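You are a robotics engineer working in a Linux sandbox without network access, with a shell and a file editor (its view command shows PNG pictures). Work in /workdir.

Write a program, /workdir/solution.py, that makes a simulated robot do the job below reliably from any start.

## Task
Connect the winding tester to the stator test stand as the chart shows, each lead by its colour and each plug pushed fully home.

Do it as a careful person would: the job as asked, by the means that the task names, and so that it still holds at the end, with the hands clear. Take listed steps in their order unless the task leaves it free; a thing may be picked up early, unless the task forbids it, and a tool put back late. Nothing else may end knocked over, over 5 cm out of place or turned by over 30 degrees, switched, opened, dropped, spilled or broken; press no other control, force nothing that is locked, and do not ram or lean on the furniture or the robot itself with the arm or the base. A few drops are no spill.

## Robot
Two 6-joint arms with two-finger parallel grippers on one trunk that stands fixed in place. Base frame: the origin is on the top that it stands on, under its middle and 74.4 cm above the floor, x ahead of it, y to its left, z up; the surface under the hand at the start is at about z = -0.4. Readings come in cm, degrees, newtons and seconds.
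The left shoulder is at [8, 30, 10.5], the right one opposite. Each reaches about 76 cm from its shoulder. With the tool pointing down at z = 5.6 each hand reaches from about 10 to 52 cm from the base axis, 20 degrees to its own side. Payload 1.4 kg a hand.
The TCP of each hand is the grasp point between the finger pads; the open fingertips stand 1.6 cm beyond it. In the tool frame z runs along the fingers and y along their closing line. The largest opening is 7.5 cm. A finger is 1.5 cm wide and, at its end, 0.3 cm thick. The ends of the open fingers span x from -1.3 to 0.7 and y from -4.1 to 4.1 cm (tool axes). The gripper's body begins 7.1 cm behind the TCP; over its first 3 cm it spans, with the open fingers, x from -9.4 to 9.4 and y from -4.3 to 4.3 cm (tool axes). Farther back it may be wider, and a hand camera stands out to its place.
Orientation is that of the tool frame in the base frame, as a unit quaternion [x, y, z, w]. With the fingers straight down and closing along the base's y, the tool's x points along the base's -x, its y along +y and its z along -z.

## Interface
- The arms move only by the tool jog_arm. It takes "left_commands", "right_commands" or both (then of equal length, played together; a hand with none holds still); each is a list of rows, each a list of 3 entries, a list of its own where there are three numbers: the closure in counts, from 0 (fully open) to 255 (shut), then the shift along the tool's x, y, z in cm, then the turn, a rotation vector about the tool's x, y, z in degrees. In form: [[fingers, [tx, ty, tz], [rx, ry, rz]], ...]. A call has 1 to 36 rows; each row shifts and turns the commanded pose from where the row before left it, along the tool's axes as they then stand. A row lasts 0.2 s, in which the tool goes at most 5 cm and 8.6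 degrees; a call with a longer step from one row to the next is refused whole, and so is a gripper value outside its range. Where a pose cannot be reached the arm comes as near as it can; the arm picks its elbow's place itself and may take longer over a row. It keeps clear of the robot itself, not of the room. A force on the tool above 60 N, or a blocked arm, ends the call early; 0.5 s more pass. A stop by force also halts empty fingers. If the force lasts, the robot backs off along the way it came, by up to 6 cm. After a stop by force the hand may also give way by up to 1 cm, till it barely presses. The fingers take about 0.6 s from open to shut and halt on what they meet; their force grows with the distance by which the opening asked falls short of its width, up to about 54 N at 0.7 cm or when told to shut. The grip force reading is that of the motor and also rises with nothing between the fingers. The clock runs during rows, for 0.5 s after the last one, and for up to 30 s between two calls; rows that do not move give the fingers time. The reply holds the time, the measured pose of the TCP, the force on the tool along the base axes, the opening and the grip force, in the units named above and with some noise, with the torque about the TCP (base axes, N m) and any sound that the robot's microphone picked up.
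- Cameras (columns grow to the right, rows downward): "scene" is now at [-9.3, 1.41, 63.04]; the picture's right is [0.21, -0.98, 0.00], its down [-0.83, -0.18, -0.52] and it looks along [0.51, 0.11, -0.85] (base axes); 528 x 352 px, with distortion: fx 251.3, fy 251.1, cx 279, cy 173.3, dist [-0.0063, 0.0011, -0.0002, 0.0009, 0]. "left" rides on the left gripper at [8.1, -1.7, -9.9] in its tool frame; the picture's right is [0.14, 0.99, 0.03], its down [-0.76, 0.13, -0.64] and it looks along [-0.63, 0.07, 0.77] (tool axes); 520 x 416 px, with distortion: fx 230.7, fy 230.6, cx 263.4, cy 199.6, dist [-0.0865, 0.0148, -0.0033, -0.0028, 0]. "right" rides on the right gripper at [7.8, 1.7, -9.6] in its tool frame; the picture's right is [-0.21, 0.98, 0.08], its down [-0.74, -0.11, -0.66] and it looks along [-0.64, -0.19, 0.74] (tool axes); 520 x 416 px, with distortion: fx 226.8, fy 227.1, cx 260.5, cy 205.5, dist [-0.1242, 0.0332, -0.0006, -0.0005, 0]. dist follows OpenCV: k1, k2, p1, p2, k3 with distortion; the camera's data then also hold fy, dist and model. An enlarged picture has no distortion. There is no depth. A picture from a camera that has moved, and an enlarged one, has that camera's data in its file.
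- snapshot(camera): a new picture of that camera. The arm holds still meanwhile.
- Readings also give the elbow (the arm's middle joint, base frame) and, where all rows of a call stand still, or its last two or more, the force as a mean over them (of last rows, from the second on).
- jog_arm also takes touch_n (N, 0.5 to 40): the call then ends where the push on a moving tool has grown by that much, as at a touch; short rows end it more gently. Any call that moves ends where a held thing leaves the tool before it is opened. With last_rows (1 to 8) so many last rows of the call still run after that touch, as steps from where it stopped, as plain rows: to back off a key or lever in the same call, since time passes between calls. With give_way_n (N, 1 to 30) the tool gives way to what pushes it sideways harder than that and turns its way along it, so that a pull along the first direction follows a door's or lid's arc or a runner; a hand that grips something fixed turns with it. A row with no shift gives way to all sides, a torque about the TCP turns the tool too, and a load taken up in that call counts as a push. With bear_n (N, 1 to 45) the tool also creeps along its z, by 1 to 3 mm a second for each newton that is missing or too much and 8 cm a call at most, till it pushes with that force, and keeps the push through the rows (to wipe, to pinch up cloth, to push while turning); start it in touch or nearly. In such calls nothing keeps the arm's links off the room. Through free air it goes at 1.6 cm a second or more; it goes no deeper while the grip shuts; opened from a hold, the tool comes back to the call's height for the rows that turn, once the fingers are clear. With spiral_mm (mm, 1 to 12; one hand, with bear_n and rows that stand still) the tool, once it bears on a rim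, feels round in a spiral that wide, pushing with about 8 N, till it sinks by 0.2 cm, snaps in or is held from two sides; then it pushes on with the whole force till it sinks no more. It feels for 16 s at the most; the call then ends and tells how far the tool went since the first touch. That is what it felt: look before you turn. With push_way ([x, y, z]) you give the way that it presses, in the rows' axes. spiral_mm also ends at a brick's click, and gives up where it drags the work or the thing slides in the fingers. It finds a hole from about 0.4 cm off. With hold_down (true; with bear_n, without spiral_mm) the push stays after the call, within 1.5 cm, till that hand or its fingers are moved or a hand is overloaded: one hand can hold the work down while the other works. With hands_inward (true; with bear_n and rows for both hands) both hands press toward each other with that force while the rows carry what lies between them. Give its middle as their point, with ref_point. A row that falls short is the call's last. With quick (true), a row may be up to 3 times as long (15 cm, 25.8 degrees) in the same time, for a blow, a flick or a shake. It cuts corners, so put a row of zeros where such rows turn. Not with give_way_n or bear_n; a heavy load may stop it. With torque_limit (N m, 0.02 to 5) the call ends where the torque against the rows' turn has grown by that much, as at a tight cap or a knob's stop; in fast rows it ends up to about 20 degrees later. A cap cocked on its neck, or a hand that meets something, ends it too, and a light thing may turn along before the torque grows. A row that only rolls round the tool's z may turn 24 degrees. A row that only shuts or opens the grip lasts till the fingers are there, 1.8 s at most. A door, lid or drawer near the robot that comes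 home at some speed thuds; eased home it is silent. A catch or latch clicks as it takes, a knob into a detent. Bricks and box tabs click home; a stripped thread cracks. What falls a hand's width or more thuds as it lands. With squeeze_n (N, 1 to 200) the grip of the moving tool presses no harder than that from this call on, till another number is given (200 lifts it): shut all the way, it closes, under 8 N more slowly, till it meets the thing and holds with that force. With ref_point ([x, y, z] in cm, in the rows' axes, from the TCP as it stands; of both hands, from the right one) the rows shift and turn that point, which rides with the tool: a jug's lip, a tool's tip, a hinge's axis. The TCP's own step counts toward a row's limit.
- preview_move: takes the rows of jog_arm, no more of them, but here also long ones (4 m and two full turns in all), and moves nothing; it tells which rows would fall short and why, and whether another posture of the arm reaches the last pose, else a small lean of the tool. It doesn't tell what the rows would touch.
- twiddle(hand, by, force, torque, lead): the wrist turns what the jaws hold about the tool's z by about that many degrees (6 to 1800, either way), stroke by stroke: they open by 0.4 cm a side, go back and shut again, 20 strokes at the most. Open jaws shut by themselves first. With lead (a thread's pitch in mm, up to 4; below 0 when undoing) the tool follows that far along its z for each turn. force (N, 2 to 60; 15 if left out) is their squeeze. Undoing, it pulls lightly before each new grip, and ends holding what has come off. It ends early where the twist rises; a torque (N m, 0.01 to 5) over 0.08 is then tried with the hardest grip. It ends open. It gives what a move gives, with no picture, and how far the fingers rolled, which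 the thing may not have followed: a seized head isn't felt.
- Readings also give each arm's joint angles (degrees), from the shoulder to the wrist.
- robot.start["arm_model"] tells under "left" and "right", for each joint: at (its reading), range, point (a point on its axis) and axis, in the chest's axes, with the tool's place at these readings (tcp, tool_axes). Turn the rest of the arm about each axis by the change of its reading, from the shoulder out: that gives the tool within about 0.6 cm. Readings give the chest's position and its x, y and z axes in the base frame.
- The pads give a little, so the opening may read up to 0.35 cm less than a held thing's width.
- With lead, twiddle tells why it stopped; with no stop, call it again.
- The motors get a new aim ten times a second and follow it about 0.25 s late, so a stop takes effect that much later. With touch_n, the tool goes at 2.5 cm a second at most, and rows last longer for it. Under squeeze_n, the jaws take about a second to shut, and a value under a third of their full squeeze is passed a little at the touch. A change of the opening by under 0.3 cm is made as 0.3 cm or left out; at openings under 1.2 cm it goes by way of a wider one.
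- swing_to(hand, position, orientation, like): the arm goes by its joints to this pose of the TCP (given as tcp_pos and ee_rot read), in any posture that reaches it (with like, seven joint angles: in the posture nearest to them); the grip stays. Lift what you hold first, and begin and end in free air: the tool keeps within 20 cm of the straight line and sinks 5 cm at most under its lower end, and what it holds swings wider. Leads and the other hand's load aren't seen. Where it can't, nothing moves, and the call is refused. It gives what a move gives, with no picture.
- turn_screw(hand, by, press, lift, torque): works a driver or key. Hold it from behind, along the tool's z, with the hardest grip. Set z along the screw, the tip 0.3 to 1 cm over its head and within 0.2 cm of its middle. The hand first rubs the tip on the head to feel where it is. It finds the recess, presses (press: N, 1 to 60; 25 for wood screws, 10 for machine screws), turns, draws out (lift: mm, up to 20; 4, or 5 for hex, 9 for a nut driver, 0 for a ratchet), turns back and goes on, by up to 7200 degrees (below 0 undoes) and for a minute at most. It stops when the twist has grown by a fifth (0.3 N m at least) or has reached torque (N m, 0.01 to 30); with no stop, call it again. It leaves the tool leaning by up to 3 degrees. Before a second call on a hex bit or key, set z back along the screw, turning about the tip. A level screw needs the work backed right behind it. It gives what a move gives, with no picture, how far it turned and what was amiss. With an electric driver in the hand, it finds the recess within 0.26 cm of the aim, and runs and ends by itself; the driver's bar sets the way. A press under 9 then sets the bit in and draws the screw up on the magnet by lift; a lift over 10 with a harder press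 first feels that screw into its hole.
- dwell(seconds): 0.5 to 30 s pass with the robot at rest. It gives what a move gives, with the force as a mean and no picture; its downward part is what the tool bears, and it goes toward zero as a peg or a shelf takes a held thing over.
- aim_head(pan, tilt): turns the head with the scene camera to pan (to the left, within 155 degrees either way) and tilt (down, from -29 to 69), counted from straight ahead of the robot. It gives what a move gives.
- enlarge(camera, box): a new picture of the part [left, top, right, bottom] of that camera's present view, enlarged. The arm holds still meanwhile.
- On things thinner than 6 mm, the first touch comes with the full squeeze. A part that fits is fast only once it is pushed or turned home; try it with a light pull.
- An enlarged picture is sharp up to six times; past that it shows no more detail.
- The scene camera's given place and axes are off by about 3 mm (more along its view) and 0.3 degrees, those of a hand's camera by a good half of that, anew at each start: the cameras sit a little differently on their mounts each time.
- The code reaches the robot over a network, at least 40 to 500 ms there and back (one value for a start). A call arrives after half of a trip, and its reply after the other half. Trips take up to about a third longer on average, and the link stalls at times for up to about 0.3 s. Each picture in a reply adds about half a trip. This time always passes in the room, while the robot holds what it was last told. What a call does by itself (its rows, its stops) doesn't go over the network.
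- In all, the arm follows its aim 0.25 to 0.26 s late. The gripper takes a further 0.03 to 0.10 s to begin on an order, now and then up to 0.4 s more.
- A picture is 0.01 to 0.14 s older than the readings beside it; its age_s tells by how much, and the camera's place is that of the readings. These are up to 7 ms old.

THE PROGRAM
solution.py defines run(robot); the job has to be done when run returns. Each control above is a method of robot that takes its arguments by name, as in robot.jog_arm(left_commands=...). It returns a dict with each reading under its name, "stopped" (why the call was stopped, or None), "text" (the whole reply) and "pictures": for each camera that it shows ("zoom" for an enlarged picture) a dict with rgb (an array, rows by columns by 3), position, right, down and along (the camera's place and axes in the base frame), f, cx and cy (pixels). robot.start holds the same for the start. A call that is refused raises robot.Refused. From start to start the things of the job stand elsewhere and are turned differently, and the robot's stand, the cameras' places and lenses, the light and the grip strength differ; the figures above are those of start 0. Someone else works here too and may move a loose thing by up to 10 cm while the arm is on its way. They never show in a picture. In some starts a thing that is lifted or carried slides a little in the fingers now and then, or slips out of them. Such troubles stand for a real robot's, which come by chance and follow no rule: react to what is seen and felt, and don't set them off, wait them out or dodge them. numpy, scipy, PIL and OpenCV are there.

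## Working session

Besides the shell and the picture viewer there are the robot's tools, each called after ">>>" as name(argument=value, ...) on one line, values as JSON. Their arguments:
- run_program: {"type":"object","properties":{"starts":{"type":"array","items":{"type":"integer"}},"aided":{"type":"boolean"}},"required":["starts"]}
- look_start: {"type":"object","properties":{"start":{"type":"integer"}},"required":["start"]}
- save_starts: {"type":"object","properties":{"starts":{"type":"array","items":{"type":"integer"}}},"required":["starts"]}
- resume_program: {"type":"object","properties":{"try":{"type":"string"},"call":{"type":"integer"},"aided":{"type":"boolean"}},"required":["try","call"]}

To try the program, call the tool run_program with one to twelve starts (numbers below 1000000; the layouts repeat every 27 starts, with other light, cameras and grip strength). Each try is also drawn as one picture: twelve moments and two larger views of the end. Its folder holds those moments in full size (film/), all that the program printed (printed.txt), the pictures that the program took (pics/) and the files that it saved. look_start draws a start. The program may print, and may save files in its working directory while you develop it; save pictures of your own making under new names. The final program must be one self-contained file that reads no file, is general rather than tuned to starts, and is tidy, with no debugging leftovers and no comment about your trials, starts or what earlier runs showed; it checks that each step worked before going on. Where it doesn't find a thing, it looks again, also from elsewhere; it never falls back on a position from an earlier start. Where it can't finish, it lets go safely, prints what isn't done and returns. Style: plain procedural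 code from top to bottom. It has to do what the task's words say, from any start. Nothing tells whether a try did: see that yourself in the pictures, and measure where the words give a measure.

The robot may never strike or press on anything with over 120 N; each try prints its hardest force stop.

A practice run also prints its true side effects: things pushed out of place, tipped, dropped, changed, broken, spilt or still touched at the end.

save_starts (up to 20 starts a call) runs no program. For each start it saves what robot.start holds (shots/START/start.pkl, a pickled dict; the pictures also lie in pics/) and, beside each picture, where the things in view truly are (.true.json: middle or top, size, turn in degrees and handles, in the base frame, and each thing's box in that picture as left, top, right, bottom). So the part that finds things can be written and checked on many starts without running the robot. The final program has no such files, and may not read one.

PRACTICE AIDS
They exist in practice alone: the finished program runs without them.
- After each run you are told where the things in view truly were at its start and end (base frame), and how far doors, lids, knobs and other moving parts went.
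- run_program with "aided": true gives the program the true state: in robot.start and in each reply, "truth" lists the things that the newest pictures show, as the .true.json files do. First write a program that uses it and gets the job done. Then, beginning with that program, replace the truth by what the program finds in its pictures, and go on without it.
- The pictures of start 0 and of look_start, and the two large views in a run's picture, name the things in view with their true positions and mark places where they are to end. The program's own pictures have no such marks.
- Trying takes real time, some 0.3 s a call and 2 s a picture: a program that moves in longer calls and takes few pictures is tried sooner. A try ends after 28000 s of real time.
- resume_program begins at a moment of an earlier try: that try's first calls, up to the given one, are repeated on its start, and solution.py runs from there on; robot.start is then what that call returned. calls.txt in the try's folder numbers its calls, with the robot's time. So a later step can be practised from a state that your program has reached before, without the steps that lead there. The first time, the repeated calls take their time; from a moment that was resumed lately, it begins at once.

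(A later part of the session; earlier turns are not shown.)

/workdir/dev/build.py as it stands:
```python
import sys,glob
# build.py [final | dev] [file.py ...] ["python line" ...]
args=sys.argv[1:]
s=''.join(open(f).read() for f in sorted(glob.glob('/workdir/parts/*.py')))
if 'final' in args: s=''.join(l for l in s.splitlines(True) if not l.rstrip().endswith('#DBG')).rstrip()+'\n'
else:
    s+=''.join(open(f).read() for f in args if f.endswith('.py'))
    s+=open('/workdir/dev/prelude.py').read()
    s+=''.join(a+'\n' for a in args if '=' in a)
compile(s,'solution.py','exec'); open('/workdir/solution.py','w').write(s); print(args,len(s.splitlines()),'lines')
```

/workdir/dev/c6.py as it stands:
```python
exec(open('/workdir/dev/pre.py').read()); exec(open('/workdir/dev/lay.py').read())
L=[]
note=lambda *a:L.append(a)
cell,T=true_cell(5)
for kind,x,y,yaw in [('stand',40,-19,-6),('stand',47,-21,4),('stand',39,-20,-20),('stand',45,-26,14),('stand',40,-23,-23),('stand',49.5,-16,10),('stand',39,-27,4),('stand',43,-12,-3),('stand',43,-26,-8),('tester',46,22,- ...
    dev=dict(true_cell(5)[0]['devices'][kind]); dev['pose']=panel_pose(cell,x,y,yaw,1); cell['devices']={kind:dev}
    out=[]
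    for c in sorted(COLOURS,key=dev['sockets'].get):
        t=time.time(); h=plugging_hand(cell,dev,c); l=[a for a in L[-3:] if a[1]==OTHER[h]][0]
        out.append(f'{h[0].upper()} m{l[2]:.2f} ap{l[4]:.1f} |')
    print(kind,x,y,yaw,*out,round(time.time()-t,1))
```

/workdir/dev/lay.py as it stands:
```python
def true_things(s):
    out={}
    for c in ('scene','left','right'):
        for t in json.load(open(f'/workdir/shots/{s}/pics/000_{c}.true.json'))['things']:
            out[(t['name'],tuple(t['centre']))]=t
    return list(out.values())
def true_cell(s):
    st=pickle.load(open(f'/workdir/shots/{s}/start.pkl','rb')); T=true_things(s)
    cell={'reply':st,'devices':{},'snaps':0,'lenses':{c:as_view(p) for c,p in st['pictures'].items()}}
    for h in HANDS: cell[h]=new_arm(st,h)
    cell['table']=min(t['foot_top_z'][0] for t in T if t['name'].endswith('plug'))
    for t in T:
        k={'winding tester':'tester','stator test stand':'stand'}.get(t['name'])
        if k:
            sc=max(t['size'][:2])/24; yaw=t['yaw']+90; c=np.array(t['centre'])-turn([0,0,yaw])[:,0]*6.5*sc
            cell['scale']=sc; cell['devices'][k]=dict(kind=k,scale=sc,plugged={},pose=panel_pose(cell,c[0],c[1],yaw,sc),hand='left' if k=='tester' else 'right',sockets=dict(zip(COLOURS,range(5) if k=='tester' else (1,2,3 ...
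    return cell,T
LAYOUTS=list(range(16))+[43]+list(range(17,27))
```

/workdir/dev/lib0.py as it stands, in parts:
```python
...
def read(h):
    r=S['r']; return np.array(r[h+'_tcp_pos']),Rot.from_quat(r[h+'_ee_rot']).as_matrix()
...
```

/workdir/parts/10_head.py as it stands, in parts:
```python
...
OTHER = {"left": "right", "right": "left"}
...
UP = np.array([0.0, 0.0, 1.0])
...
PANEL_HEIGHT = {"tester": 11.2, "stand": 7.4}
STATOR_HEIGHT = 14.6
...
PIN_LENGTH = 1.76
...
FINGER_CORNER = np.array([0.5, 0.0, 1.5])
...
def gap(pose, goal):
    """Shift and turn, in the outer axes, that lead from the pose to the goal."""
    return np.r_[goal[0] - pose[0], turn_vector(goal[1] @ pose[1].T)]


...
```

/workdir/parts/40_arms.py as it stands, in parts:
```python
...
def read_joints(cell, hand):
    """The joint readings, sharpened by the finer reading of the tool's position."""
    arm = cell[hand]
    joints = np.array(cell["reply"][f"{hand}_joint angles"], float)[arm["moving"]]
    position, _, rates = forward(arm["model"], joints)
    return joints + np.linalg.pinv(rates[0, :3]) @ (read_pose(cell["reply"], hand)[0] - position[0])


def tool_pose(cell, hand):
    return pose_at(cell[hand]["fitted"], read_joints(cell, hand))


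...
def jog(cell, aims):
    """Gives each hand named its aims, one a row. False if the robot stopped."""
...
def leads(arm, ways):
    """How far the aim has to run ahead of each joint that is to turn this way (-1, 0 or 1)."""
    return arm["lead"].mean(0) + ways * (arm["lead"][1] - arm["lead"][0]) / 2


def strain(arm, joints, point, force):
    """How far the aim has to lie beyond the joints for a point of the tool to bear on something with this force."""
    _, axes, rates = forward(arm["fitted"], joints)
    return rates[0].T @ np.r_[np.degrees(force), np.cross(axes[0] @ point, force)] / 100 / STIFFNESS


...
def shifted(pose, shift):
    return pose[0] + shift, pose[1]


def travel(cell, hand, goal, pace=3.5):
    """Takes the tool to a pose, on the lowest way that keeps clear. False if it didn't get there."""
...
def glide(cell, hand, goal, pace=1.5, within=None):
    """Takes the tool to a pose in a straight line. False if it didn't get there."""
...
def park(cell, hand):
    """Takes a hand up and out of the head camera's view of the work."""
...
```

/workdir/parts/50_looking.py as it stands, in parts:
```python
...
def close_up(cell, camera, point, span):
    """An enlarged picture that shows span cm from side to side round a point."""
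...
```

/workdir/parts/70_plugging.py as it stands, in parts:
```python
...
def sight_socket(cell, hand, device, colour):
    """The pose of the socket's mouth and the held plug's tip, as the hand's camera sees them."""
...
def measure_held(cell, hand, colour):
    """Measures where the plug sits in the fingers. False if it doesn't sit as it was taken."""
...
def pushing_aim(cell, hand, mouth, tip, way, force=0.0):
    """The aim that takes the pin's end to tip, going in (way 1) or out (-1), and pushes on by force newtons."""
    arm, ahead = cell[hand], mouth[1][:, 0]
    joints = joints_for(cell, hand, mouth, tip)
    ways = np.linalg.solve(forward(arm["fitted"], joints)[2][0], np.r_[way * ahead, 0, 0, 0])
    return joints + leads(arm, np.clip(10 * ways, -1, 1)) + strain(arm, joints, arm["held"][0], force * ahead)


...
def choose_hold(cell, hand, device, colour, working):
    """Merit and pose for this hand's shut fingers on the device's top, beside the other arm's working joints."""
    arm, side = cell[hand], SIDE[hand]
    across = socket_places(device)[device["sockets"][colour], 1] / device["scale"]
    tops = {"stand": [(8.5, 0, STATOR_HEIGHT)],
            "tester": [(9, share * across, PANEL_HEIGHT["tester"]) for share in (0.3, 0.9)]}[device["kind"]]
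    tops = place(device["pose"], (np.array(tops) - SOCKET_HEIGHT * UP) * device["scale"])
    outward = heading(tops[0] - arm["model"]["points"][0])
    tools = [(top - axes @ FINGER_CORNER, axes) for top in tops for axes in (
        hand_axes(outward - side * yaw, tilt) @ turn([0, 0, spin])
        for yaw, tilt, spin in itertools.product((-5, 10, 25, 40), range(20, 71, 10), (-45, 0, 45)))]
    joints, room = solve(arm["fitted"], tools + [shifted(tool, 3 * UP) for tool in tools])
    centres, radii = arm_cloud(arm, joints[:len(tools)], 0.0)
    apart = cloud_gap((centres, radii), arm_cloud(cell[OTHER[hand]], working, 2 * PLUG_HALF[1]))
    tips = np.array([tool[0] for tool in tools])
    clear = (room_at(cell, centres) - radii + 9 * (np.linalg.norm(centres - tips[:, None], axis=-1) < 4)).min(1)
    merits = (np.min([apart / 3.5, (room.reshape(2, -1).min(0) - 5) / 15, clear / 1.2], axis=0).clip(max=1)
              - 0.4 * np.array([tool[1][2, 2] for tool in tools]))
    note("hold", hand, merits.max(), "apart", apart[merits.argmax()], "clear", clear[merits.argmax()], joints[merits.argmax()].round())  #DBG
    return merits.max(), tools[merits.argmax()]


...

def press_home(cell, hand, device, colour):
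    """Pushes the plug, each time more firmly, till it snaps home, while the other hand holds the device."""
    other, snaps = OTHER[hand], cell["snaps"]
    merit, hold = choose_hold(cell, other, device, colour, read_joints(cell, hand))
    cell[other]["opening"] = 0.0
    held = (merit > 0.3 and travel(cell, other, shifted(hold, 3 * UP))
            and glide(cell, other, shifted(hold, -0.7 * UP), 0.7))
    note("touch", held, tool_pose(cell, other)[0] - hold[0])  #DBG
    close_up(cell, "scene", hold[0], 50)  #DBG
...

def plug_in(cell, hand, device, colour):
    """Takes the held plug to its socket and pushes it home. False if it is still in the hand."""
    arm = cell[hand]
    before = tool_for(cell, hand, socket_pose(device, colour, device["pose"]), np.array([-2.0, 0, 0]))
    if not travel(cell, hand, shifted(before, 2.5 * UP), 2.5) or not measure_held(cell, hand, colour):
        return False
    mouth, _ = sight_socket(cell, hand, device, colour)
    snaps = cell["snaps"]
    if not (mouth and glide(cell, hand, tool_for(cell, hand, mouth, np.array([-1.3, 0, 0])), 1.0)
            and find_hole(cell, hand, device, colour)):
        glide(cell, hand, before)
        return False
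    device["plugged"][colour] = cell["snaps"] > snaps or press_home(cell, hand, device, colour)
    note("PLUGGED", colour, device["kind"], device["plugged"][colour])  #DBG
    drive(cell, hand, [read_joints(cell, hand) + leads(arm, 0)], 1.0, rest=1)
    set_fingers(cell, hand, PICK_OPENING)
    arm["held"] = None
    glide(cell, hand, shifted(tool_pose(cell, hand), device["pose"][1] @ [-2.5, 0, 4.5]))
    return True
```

```bash
cd /workdir && python3 - <<'EOF'
p='parts/70_plugging.py'; s=open(p).read()
s=s.replace("itertools.product((-5, 10, 25, 40), range(20, 71, 10), (-45, 0, 45))","itertools.product(range(-10, 61, 10), range(20, 81, 6), (-60, -30, 0, 30, 60))")
s=s.replace('''[(8.5, 0, STATOR_HEIGHT)]''','''[(9, 0, STATOR_HEIGHT)]''')
s=s.replace('''[(9, share * across, PANEL_HEIGHT["tester"]) for share in (0.3, 0.9)]''','''[(x, share * across, PANEL_HEIGHT["tester"]) for x in (7, 10) for share in (0, 0.9)]''')
old=s[s.index("def press_home"):s.index("def plug_in")]
new='''def push(cell, hand, device, colour, forces, holder=None):
    """Pushes the plug with one force after another, till it snaps home (True) or the device gives way."""
    snaps = cell["snaps"]
    first, tip = sight_socket(cell, hand, device, colour)
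    mouth = first
    for force in forces:
        if not mouth or cell["snaps"] > snaps or (mouth[0] - first[0]) @ first[1][:, 0] > (0.9 if holder else 0.3):
            break
        shares = (0.25, 0.5, 0.75, 1, 1, 1, 1, 1, 0.75, 0.5, 0.25, 0, 0)
        aims = {hand: [pushing_aim(cell, hand, mouth, tip + [0.3, 0, 0], 1, share * force) for share in shares]}
        if holder:
            arm, joints = cell[holder], read_joints(cell, holder)
            load = min(3 + 0.7 * force, 15) * UP + 0.35 * force * mouth[1][:, 0]
            aims[holder] = [joints + leads(arm, 0) + strain(arm, joints, FINGER_CORNER, -3 * UP - share * load)
                            for share in shares]
        if not jog(cell, aims):
            break
        mouth, tip = sight_socket(cell, hand, device, colour)
        note("PUSH", colour, device["kind"], force, tip, mouth and gap(first, mouth)[[0, 1, 5]], holder and tool_pose(cell, holder)[0], cell["snaps"] > snaps)  #DBG
    if mouth and cell["snaps"] > snaps:
        cell[hand]["biases"].append(tip - [PIN_LENGTH * cell["scale"], 0, 0])
        note("BIAS", colour, hand, cell[hand]["biases"][-1])  #DBG
        measure_held(cell, hand, colour)  #DBG
    return cell["snaps"] > snaps


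def press_home(cell, hand, device, colour):
    """Pushes the plug till it snaps home. If the device gives way, the other hand holds it."""
    if push(cell, hand, device, colour, (4, 6, 8, 10, 12, 15, 18, 22)):
        return True
    other, home = OTHER[hand], False
    merit, hold = choose_hold(cell, other, device, colour, read_joints(cell, hand))
    cell[other]["opening"] = 0.0
    if merit > 0.3 and travel(cell, other, shifted(hold, 3 * UP)):
        if glide(cell, other, shifted(hold, -0.7 * UP), 0.7):
            note("touch", tool_pose(cell, other)[0] - hold[0], hold[0])  #DBG
            close_up(cell, "scene", hold[0], 50)  #DBG
            home = push(cell, hand, device, colour, (9, 12, 15, 18, 22, 27, 33), other)
        glide(cell, other, shifted(hold, 3 * UP))
    park(cell, other)
    return home


'''
s=s.replace(old,new)
open(p,'w').write(s)
EOF
python3 dev/c6.py; python3 dev/build.py 'MAXR[0]=8' 'FIRST[:]=["black","blue","red","yellow","green"]'
```

```text
stand 40 -19 -6 L m1.36 ap3.6 | L m1.34 ap3.7 | R m0.88 ap2.6 | R m1.19 ap4.0 | R m1.22 ap5.1 | 0.2
stand 47 -21 4 R m0.18 ap0.3 | R m0.18 ap0.4 | R m0.29 ap0.8 | R m1.03 ap3.5 | R m1.09 ap3.3 | 0.3
stand 39 -20 -20 L m1.36 ap3.6 | L m1.36 ap4.2 | L m1.34 ap3.9 | R m0.99 ap2.9 | R m1.19 ap4.9 | 0.3
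stand 45 -26 14 R m0.53 ap1.9 | R m0.53 ap1.8 | R m0.53 ap2.5 | R m1.11 ap4.6 | R m1.11 ap6.7 | 0.2
stand 40 -23 -23 L m1.36 ap3.5 | L m1.36 ap4.3 | R m0.15 ap0.1 | R m0.53 ap1.6 | R m1.12 ap3.4 | 0.2
stand 49.5 -16 10 L m1.32 ap3.8 | R m0.51 ap1.6 | R m0.72 ap2.0 | R m1.11 ap4.3 | R m1.19 ap4.7 | 0.3
stand 39 -27 4 R m0.56 ap1.6 | R m0.60 ap1.7 | R m0.68 ap2.0 | R m1.11 ap5.1 | R m1.11 ap6.7 | 0.3
stand 43 -12 -3 L m1.34 ap3.5 | L m1.34 ap3.8 | R m1.05 ap3.6 | R m1.22 ap4.0 | R m1.26 ap4.5 | 0.3
stand 43 -26 -8 R m-0.18 ap-0.9 | R m-0.20 ap-1.1 | R m-0.00 ap1.0 | R m0.40 ap1.0 | R m0.80 ap2.4 | 0.3
tester 46 22 -10 L m1.19 ap3.6 | L m0.88 ap2.6 | L m0.41 ap1.0 | L m1.10 ap3.5 | L m1.13 ap3.4 | 0.9
tester 47 14 -17 L m1.29 ap4.7 | L m1.19 ap3.7 | L m1.05 ap3.6 | L m1.22 ap3.5 | L m1.26 ap3.7 | 0.9
tester 43 11 14 L m1.26 ap4.2 | L m0.82 ap2.1 | R m1.29 ap3.8 | R m1.34 ap4.1 | R m1.36 ap4.1 | 0.9
tester 45 1.6 -12 L m1.34 ap4.8 | L m1.32 ap3.7 | L m1.15 ap3.1 | R m1.05 ap2.8 | R m1.29 ap4.6 | 0.9
['MAXR[0]=8', 'FIRST[:]=["black","blue","red","yellow","green"]'] 1429 lines
```

>>> run_program(starts=[0,2,5,6,10,11,14,23])

```text
start 0: the program ran to its end; ended at 704 s after 422 calls; force stops 0; side effects: none; picture: runs/017_start0/film.png
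truly, at the start (base frame, cm): red test lead middle [29.7, -1.5, -0.1]; red plug middle [34.5, 23.6, 0.3], turned -155.0 degrees; red plug middle [26.2, -25.6, 0.3], turned -178.0 degrees; yellow test lead middle [20.8, 9.6, -0.1]; yellow plug middle [22.6, 35.0, 0.3], turned -155.0 degrees; yellow plug middle [21.7, -16.2, 0.3], turned -84.0 degrees; blue test lead middle [39.2, 8.8, -0.1]; blue plug middle [42.8, 34.1, 0.3], turned -35.0 degrees; blue plug middle [36.9, -16.9, 0.3], turned -52.0 degrees; black test lead middle [24.5, 2.0, -0.1]; black plug middle [28.8, 26.2, 0.3], turned -85.0 degrees; black plug middle [13.9, -19.6, 0.3], turned -178.0 degrees; green test lead middle [34.1, -6.0, 0.0]; green plug middle [42.7, 18.6, 0.3], turned -144.0 degrees; green plug middle [28.9, -30.7, 0.3], turned -22.0 degrees; stator test stand middle [46.5, -19.6, 6.7], turned -96.0 degrees
truly, at the end (base frame, cm): red test lead middle [36.3, 10.2, 0.8]; red plug middle [53.7, 22.4, 3.5], turned 14.0 degrees; red plug middle [27.2, -13.6, 0.3], turned 143.0 degrees; yellow test lead middle [32.4, 8.8, 0.7]; yellow plug middle [51.8, 18.6, 3.5], turned 61.0 degrees; yellow plug middle [21.4, -13.9, 0.3], turned 142.0 degrees; blue test lead middle [38.8, 6.7, 0.4]; blue plug middle [49.7, 14.9, 3.5], turned 39.0 degrees; blue plug middle [37.0, -17.2, 0.3], turned -169.0 degrees; black test lead middle [22.4, 3.8, -0.1]; black plug middle [29.8, 28.0, 0.3], turned 14.0 degrees; black plug middle [13.6, -19.9, 0.3], turned 179.0 degrees; green test lead middle [33.8, -5.9, 0.0]; green plug middle [42.5, 18.6, 0.3], turned -149.0 degrees; green plug middle [28.9, -30.7, 0.3], turned -27.0 degrees; winding tester middle [56.2, 10.9, 5.1], turned -121.0 degrees

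start 2: the program ran to its end; ended at 1312 s after 793 calls; force stops 0; side effects: none; picture: runs/017_start2/film.png
truly, at the start (base frame, cm): red test lead middle [31.4, 12.7, 0.3]; red plug middle [29.0, 37.0, 0.6], turned -92.0 degrees; red plug middle [27.9, -11.6, 0.5], turned -19.0 degrees; yellow test lead middle [23.1, -2.8, 0.1]; yellow plug middle [20.5, 22.5, 0.5], turned -49.0 degrees; yellow plug middle [19.8, -28.6, 0.5], turned 129.0 degrees; blue test lead middle [40.1, -7.3, 0.1]; blue plug middle [45.5, 17.1, 0.5], turned -72.0 degrees; blue plug middle [35.1, -32.7, 0.5], turned 64.0 degrees; black test lead middle [24.8, 13.8, 0.2]; black plug middle [37.0, 36.8, 0.5], turned -158.0 degrees; black plug middle [12.6, -9.2, 0.5], turned -15.0 degrees; green test lead middle [38.3, -1.0, 0.2]; green plug middle [39.0, 23.4, 0.5], turned -36.0 degrees; green plug middle [27.2, -20.2, 0.5], turned 65.0 degrees; stator test stand middle [47.5, -15.2, 6.7], turned -97.0 degrees
truly, at the end (base frame, cm): red test lead middle [28.3, 11.1, 0.3]; red plug middle [28.3, 36.5, 0.7], turned -98.0 degrees; red plug middle [28.5, -14.7, 0.5], turned -22.0 degrees; yellow test lead middle [21.6, -3.2, 0.1]; yellow plug middle [20.8, 22.3, 0.5], turned -72.0 degrees; yellow plug middle [25.0, -27.6, 0.5], turned -147.0 degrees; blue test lead middle [36.3, -10.3, 0.3]; blue plug middle [46.0, 12.7, 0.5], turned -115.0 degrees; blue plug middle [35.2, -34.8, 0.5], turned -115.0 degrees; black test lead middle [25.9, 13.2, 0.1]; black plug middle [39.8, 35.2, 0.5], turned 111.0 degrees; black plug middle [12.6, -9.2, 0.5], turned -27.0 degrees; green test lead middle [37.6, -1.3, 0.1]; green plug middle [39.0, 23.6, 0.5], turned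 166.0 degrees; green plug middle [26.6, -21.7, 0.5], turned -3.0 degrees; stator test stand middle [47.4, -15.2, 6.7], turned -97.0 degrees

start 5: the program ran to its end; ended at 464 s after 321 calls; force stops 0; side effects: none; picture: runs/017_start5/film.png
truly, at the start (base frame, cm): red test lead middle [28.7, 17.7, -0.3]; red plug middle [29.0, 41.1, 0.2], turned -66.0 degrees; red plug middle [28.5, -8.3, -0.1], turned 7.0 degrees; yellow test lead middle [24.3, 11.7, -0.6]; yellow plug middle [18.5, -12.5, -0.1], turned 86.0 degrees; blue test lead middle [41.4, 13.7, -0.6]; blue plug middle [45.9, 39.5, -0.1], turned -150.0 degrees; blue plug middle [37.1, -12.1, -0.1], turned -38.0 degrees; black test lead middle [28.1, 12.7, -0.6]; black plug middle [34.6, 35.7, -0.1], turned 155.0 degrees; black plug middle [25.3, -12.3, -0.1], turned -23.0 degrees; green test lead middle [34.5, 3.8, -0.6]; green plug middle [37.6, 26.2, -0.1], turned -81.0 degrees; green plug middle [28.7, -19.3, -0.1], turned -77.0 degrees; winding tester middle [52.6, 21.0, 4.7], turned -100.0 degrees; stator test stand middle [49.0, -12.3, 6.4], turned -93.0 degrees
truly, at the end (base frame, cm): red test lead middle [32.6, 12.4, 0.6]; red plug middle [27.4, 35.1, 0.3], turned -35.0 degrees; red plug middle [48.0, -5.7, 3.1], turned 77.0 degrees; yellow test lead middle [24.3, 11.7, -0.6]; yellow plug middle [19.7, 36.8, -0.1], turned 125.0 degrees; yellow plug middle [18.5, -12.5, -0.1], turned 85.0 degrees; blue test lead middle [36.7, 9.5, 0.1]; blue plug middle [44.9, 22.4, 3.1], turned 67.0 degrees; blue plug middle [36.7, -14.2, -0.1], turned 163.0 degrees; black test lead middle [28.0, 12.7, -0.6]; black plug middle [34.7, 35.7, -0.1], turned 144.0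 degrees; black plug middle [25.3, -12.3, -0.1], turned -32.0 degrees; green test lead middle [34.5, 3.7, -0.6]; green plug middle [37.6, 26.2, -0.1], turned -78.0 degrees; green plug middle [28.7, -19.3, -0.1], turned -77.0 degrees; winding tester middle [52.6, 21.0, 4.7], turned -100.0 degrees

start 6: the program ran to its end; ended at 752 s after 563 calls; force stops 0; side effects: none; picture: runs/017_start6/film.png
truly, at the start (base frame, cm): red test lead middle [29.5, -15.1, -0.4]; red plug middle [30.2, 11.0, -0.2], turned -136.0 degrees; red plug middle [28.2, -41.2, -0.2], turned 4.0 degrees; yellow test lead middle [15.1, -3.3, -0.6]; yellow plug middle [13.7, 20.4, -0.2], turned -57.0 degrees; yellow plug middle [15.2, -26.9, -0.2], turned -55.0 degrees; blue test lead middle [37.9, -7.1, -0.6]; blue plug middle [39.7, 19.0, -0.2], turned -160.0 degrees; blue plug middle [36.3, -33.1, -0.2], turned -9.0 degrees; black test lead middle [25.9, -7.1, -0.6]; black plug middle [20.4, 16.4, -0.2], turned 177.0 degrees; black plug middle [25.5, -29.0, -0.2], turned 17.0 degrees; green test lead middle [27.2, -6.6, -0.2]; green plug middle [25.4, 17.8, -0.2], turned -93.0 degrees; green plug middle [30.9, -29.9, -0.2], turned -150.0 degrees; stator test stand middle [47.0, -24.9, 6.2], turned -87.0 degrees
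truly, at the end (base frame, cm): red test lead middle [29.5, -15.1, -0.4]; red plug middle [30.2, 11.0, -0.2], turned -124.0 degrees; red plug middle [28.2, -41.2, -0.2], turned 27.0 degrees; yellow test lead middle [15.1, -3.3, -0.6]; yellow plug middle [13.7, 20.4, -0.2], turned -57.0 degrees; yellow plug middle [15.2, -26.9, -0.2], turned -55.0 degrees; blue test lead middle [35.1, -14.6, -0.6]; blue plug middle [38.8, 11.2, -0.2], turned -120.0 degrees; blue plug middle [34.5, -40.6, -0.2], turned 67.0 degrees; black test lead middle [25.8, -7.1, -0.6]; black plug middle [20.4, 16.4, -0.2], turned -161.0 degrees; black plug middle [25.5, -29.0, -0.2], turned 19.0 degrees; green test lead middle [27.1, -6.5, -0.2]; green plug middle [25.3, 18.0, -0.2], turned -89.0 degrees; green plug middle [30.9, -30.0, -0.2], turned -146.0 degrees; phase separator middle [16.7, 43.8, 3.9], turned -93.0 degrees

start 10: the program ran to its end; ended at 327 s after 246 calls; force stops 0; side effects: blue test lead a is still touched; picture: runs/017_start10/film.png
truly, at the start (base frame, cm): red test lead middle [23.8, -9.5, -0.3]; red plug middle [32.0, 13.7, 0.1], turned -81.0 degrees; red plug middle [21.2, -34.4, 0.1], turned -169.0 degrees; yellow test lead middle [20.4, -9.9, -0.3]; yellow plug middle [20.1, 13.9, 0.1], turned -41.0 degrees; blue test lead middle [37.5, 4.8, 0.2]; blue plug middle [37.7, 29.6, 0.2], turned -91.0 degrees; blue plug middle [36.7, -20.9, 0.1], turned 176.0 degrees; black test lead middle [37.3, 4.6, -0.1]; black plug middle [42.1, 30.1, 0.1], turned 99.0 degrees; black plug middle [28.9, -19.7, 0.1], turned -145.0 degrees; green test lead middle [33.2, -8.8, -0.3]; green plug middle [36.7, 16.8, 0.1], turned -82.0 degrees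; green plug middle [29.6, -34.5, 0.1], turned -60.0 degrees; stator test stand middle [46.9, -15.9, 6.5], turned -101.0 degrees; winding tester middle [51.3, 11.5, 4.9], turned -92.0 degrees
truly, at the end (base frame, cm): red test lead middle [23.8, -9.5, -0.3]; red plug middle [32.0, 13.7, 0.1], turned -81.0 degrees; red plug middle [21.2, -34.4, 0.1], turned -169.0 degrees; yellow test lead middle [20.4, -9.9, -0.3]; yellow plug middle [20.1, 13.9, 0.1], turned -41.0 degrees; blue test lead middle [38.5, 0.0, 1.7]; blue plug middle [43.3, 11.7, 3.4], turned 179.0 degrees; blue plug middle [37.2, -21.5, 0.2], turned 7.0 degrees; black test lead middle [35.9, -10.8, 0.0]; black plug middle [39.7, 14.2, 0.1], turned 166.0 degrees; black plug middle [22.9, -22.9, 0.3], turned -146.0 degrees; green test lead middle [33.2, -8.8, -0.3]; green plug middle [36.7, 16.8, 0.1], turned -178.0 degrees; green plug middle [29.6, -34.5, 0.1], turned -63.0 degrees; winding tester middle [51.3, 11.5, 4.9], turned -92.0 degrees; stator test stand middle [46.9, -15.9, 6.5], turned -101.0 degrees
^^^^^^^^^^
  File "solution.py", line 622, in jog
    cell["reply"] = cell["robot"].jog_arm(**{name: rows[name][first:first + 36] for name in rows})
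                    ~~~~~~~~~~~~~~~~~~~~~^^^^^^^^^^^^^^^^^^^^^^^^^^^^^^^^^^^^^^^^^^^^^^^^^^^^^^^^^
  File "solution.py", line 1406, in f
    o=getattr(s._r,n)(**k); _ST['t']=o.get('time_s',_ST['t'])
           ~~~~~~~~~~~~^^
Refused: row 1 steps farther than a row can; nothing moved

start 11: the program ran to its end; ended at 810 s after 499 calls; force stops 0; side effects: red test lead b is still touched; green test lead is still touched; picture: runs/017_start11/film.png
truly, at the start (base frame, cm): red test lead middle [30.3, 10.3, 0.2]; red plug middle [32.5, 36.1, 0.2], turned -110.0 degrees; red plug middle [28.4, -15.6, 0.2], turned -76.0 degrees; yellow test lead middle [20.5, 9.0, -0.1]; yellow plug middle [20.8, 30.9, 0.2], turned -46.0 degrees; yellow plug middle [9.5, -12.6, 0.2], turned -156.0 degrees; blue test lead middle [33.7, 17.7, 0.0]; blue plug middle [27.3, 39.9, 0.2], turned -21.0 degrees; blue plug middle [34.7, -4.5, 0.2], turned 103.0 degrees; black test lead middle [24.1, 18.5, -0.2]; black plug middle [23.3, -7.5, 0.2], turned -67.0 degrees; green test lead middle [30.0, 2.0, 0.2]; green plug middle [39.5, 25.0, 0.2], turned 173.0 degrees; green plug middle [24.2, -22.2, 0.2], turned -31.0 degrees; winding tester middle [50.8, 16.8, 4.8], turned -93.0 degrees; stator test stand middle [47.4, -13.2, 6.4], turned -77.0 degrees
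truly, at the end (base frame, cm): red test lead middle [28.0, 11.6, 1.3]; red plug middle [44.1, 25.6, 3.3], turned -21.0 degrees; red plug middle [26.1, -0.9, 2.7], turned -14.0 degrees; yellow test lead middle [23.1, 10.0, 0.7]; yellow plug middle [43.7, 21.4, 3.3], turned -108.0 degrees; yellow plug middle [9.7, -11.5, 0.2], turned 144.0 degrees; blue test lead middle [37.0, 15.0, 0.7]; blue plug middle [43.6, 17.3, 3.3], turned 73.0 degrees; blue plug middle [34.8, -4.6, 0.2], turned -27.0 degrees; black test lead middle [25.3, 12.4, 0.3]; black plug middle [42.7, 13.2, 3.2], turned 65.0 degrees; black plug middle [23.5, -7.0, 0.2], turned 102.0 degrees; green test lead middle [28.7, 3.9, 2.1]; green plug middle [38.6, 23.8, 0.2], turned -109.0 degrees; stator test stand middle [47.9, -13.1, 6.8], turned -77.0 degrees; phase separator middle [29.9, 60.7, 4.5], turned -94.0 degrees

start 14: the program ran to its end; ended at 240 s after 165 calls; force stops 0; side effects: test stand is still touched; blue test lead b is still touched; picture: runs/017_start14/film.png
truly, at the start (base frame, cm): red test lead middle [33.7, -1.5, 0.5]; red plug middle [44.2, 22.2, 0.6], turned 135.0 degrees; red plug middle [25.3, -26.1, 0.6], turned -62.0 degrees; yellow test lead middle [21.2, 2.9, 0.5]; yellow plug middle [29.7, 22.2, 1.2], turned -57.0 degrees; yellow plug middle [14.9, -21.2, 0.6], turned -54.0 degrees; blue test lead middle [37.8, -4.8, 0.3]; blue plug middle [49.8, 18.0, 0.6], turned 43.0 degrees; blue plug middle [28.0, -28.8, 0.6], turned 124.0 degrees; black test lead middle [27.1, -7.7, 0.2]; black plug middle [25.0, 17.2, 0.6], turned -67.0 degrees; black plug middle [20.8, -32.2, 0.6], turned -169.0 degrees; green test lead middle [33.0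, -16.7, 0.2]; green plug middle [36.0, 9.1, 0.6], turned 97.0 degrees; green plug middle [35.8, -41.0, 0.6], turned 132.0 degrees; stator test stand middle [44.9, -26.4, 7.0], turned -92.0 degrees
truly, at the end (base frame, cm): red test lead middle [33.8, -1.5, 0.5]; red plug middle [25.3, -26.1, 0.6], turned -61.0 degrees; yellow test lead middle [21.2, 2.9, 0.5]; yellow plug middle [14.9, -21.2, 0.6], turned -54.0 degrees; blue test lead middle [33.4, -12.8, 0.9]; blue plug middle [45.5, 9.4, 0.6], turned -42.0 degrees; blue plug middle [36.4, -30.4, 3.9], turned 32.0 degrees; black test lead middle [27.1, -7.7, 0.2]; black plug middle [25.0, 17.2, 0.6], turned -72.0 degrees; black plug middle [20.8, -32.2, 0.6], turned -178.0 degrees; green test lead middle [33.0, -16.7, 0.2]; green plug middle [36.0, 9.1, 0.6], turned 95.0 degrees; green plug middle [35.8, -41.0, 0.6], turned 174.0 degrees; stator test stand middle [44.9, -26.4, 7.0], turned -92.0 degrees; connection chart middle [64.2, -18.2, 14.2], turned -104.0 degrees; winding tester middle [51.8, -0.1, 5.4], turned -102.0 degrees
^^^^^^^^^^
  File "solution.py", line 622, in jog
    cell["reply"] = cell["robot"].jog_arm(**{name: rows[name][first:first + 36] for name in rows})
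                    ~~~~~~~~~~~~~~~~~~~~~^^^^^^^^^^^^^^^^^^^^^^^^^^^^^^^^^^^^^^^^^^^^^^^^^^^^^^^^^
  File "solution.py", line 1406, in f
    o=getattr(s._r,n)(**k); _ST['t']=o.get('time_s',_ST['t'])
           ~~~~~~~~~~~~^^
Refused: row 1 steps farther than a row can; nothing moved

start 23: the program ran to its end; ended at 1009 s after 778 calls; force stops 0; side effects: none; picture: runs/017_start23/film.png
truly, at the start (base frame, cm): red test lead middle [30.5, 0.5, -0.6]; red plug middle [27.6, 26.3, -0.3], turned 176.0 degrees; red plug middle [33.5, -25.3, -0.3], turned 154.0 degrees; yellow test lead middle [27.6, -16.5, -0.6]; yellow plug middle [18.3, 7.7, -0.3], turned 166.0 degrees; yellow plug middle [36.9, -40.8, -0.3], turned -135.0 degrees; blue test lead middle [38.5, 3.0, -0.5]; blue plug middle [38.6, 28.9, -0.3], turned 172.0 degrees; blue plug middle [35.0, -22.7, -0.3], turned -42.0 degrees; black test lead middle [25.3, -2.9, -0.6]; black plug middle [23.4, 22.2, -0.3], turned -153.0 degrees; black plug middle [26.2, -27.2, -0.3], turned -151.0 degrees; green test lead middle [37.2, -11.3, -0.5]; green plug middle [31.8, 12.9, -0.3], turned 10.0 degrees; green plug middle [41.7, -35.1, -0.3], turned -128.0 degrees; stator test stand middle [53.2, -15.6, 5.9], turned -95.0 degrees
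truly, at the end (base frame, cm): red test lead middle [28.3, 3.7, -0.4]; red plug middle [33.6, 25.6, -0.2], turned -144.0 degrees; red plug middle [33.9, -21.2, -0.3], turned -6.0 degrees; yellow test lead middle [27.6, -16.5, -0.6]; yellow plug middle [18.3, 7.7, -0.3], turned 166.0 degrees; yellow plug middle [36.9, -40.8, -0.3], turned -135.0 degrees; blue test lead middle [35.6, 1.9, -0.5]; blue plug middle [40.5, 26.8, -0.3], turned 112.0 degrees; blue plug middle [36.5, -24.0, -0.3], turned 72.0 degrees; black test lead middle [25.1, -2.8, -0.6]; black plug middle [23.4, 22.5, -0.3], turned 141.0 degrees; black plug middle [26.2, -27.4, -0.3], turned -153.0 degrees; green test lead middle [37.5, -11.1, -0.5]; green plug middle [31.7, 13.3, -0.3], turned 13.0 degrees; green plug middle [41.7, -35.1, -0.3], turned -125.0 degrees; winding tester middle [49.5, 11.8, 4.3], turned -101.0 degrees
```

```bash
cd /workdir && ls && wc -l parts/*.py dev/*.py
```

```text
dev
parts
pics
runs
shots
solution.py
start0
view
   174 parts/10_head.py
   173 parts/20_panels.py
   159 parts/30_plugs.py
   323 parts/40_arms.py
   129 parts/50_looking.py
   145 parts/60_handling.py
   187 parts/70_plugging.py
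   100 parts/90_job.py
    28 dev/a1.py
    26 dev/a2.py
    17 dev/a3.py
    22 dev/a4.py
    17 dev/a5.py
     8 dev/b1.py
    16 dev/b2.py
    17 dev/b3.py
    29 dev/b4.py
    24 dev/b5.py
    32 dev/b6.py
    16 dev/b7.py
    10 dev/build.py
     8 dev/c1.py
     9 dev/c2.py
    16 dev/c3.py
    11 dev/c4.py
     4 dev/c5.py
    11 dev/c6.py
    20 dev/c7.py
    21 dev/e1.py
    16 dev/e2.py
    15 dev/e3.py
    32 dev/e4.py
    22 dev/e5.py
    20 dev/e6.py
    25 dev/e7.py
    26 dev/e8.py
    17 dev/e9.py
    20 dev/fits.py
    29 dev/kin.py
    18 dev/lay.py
    55 dev/lib0.py
    15 dev/mont.py
    15 dev/pics.py
    32 dev/pre.py
    37 dev/prelude.py
    45 dev/x0.py
  2191 total
```

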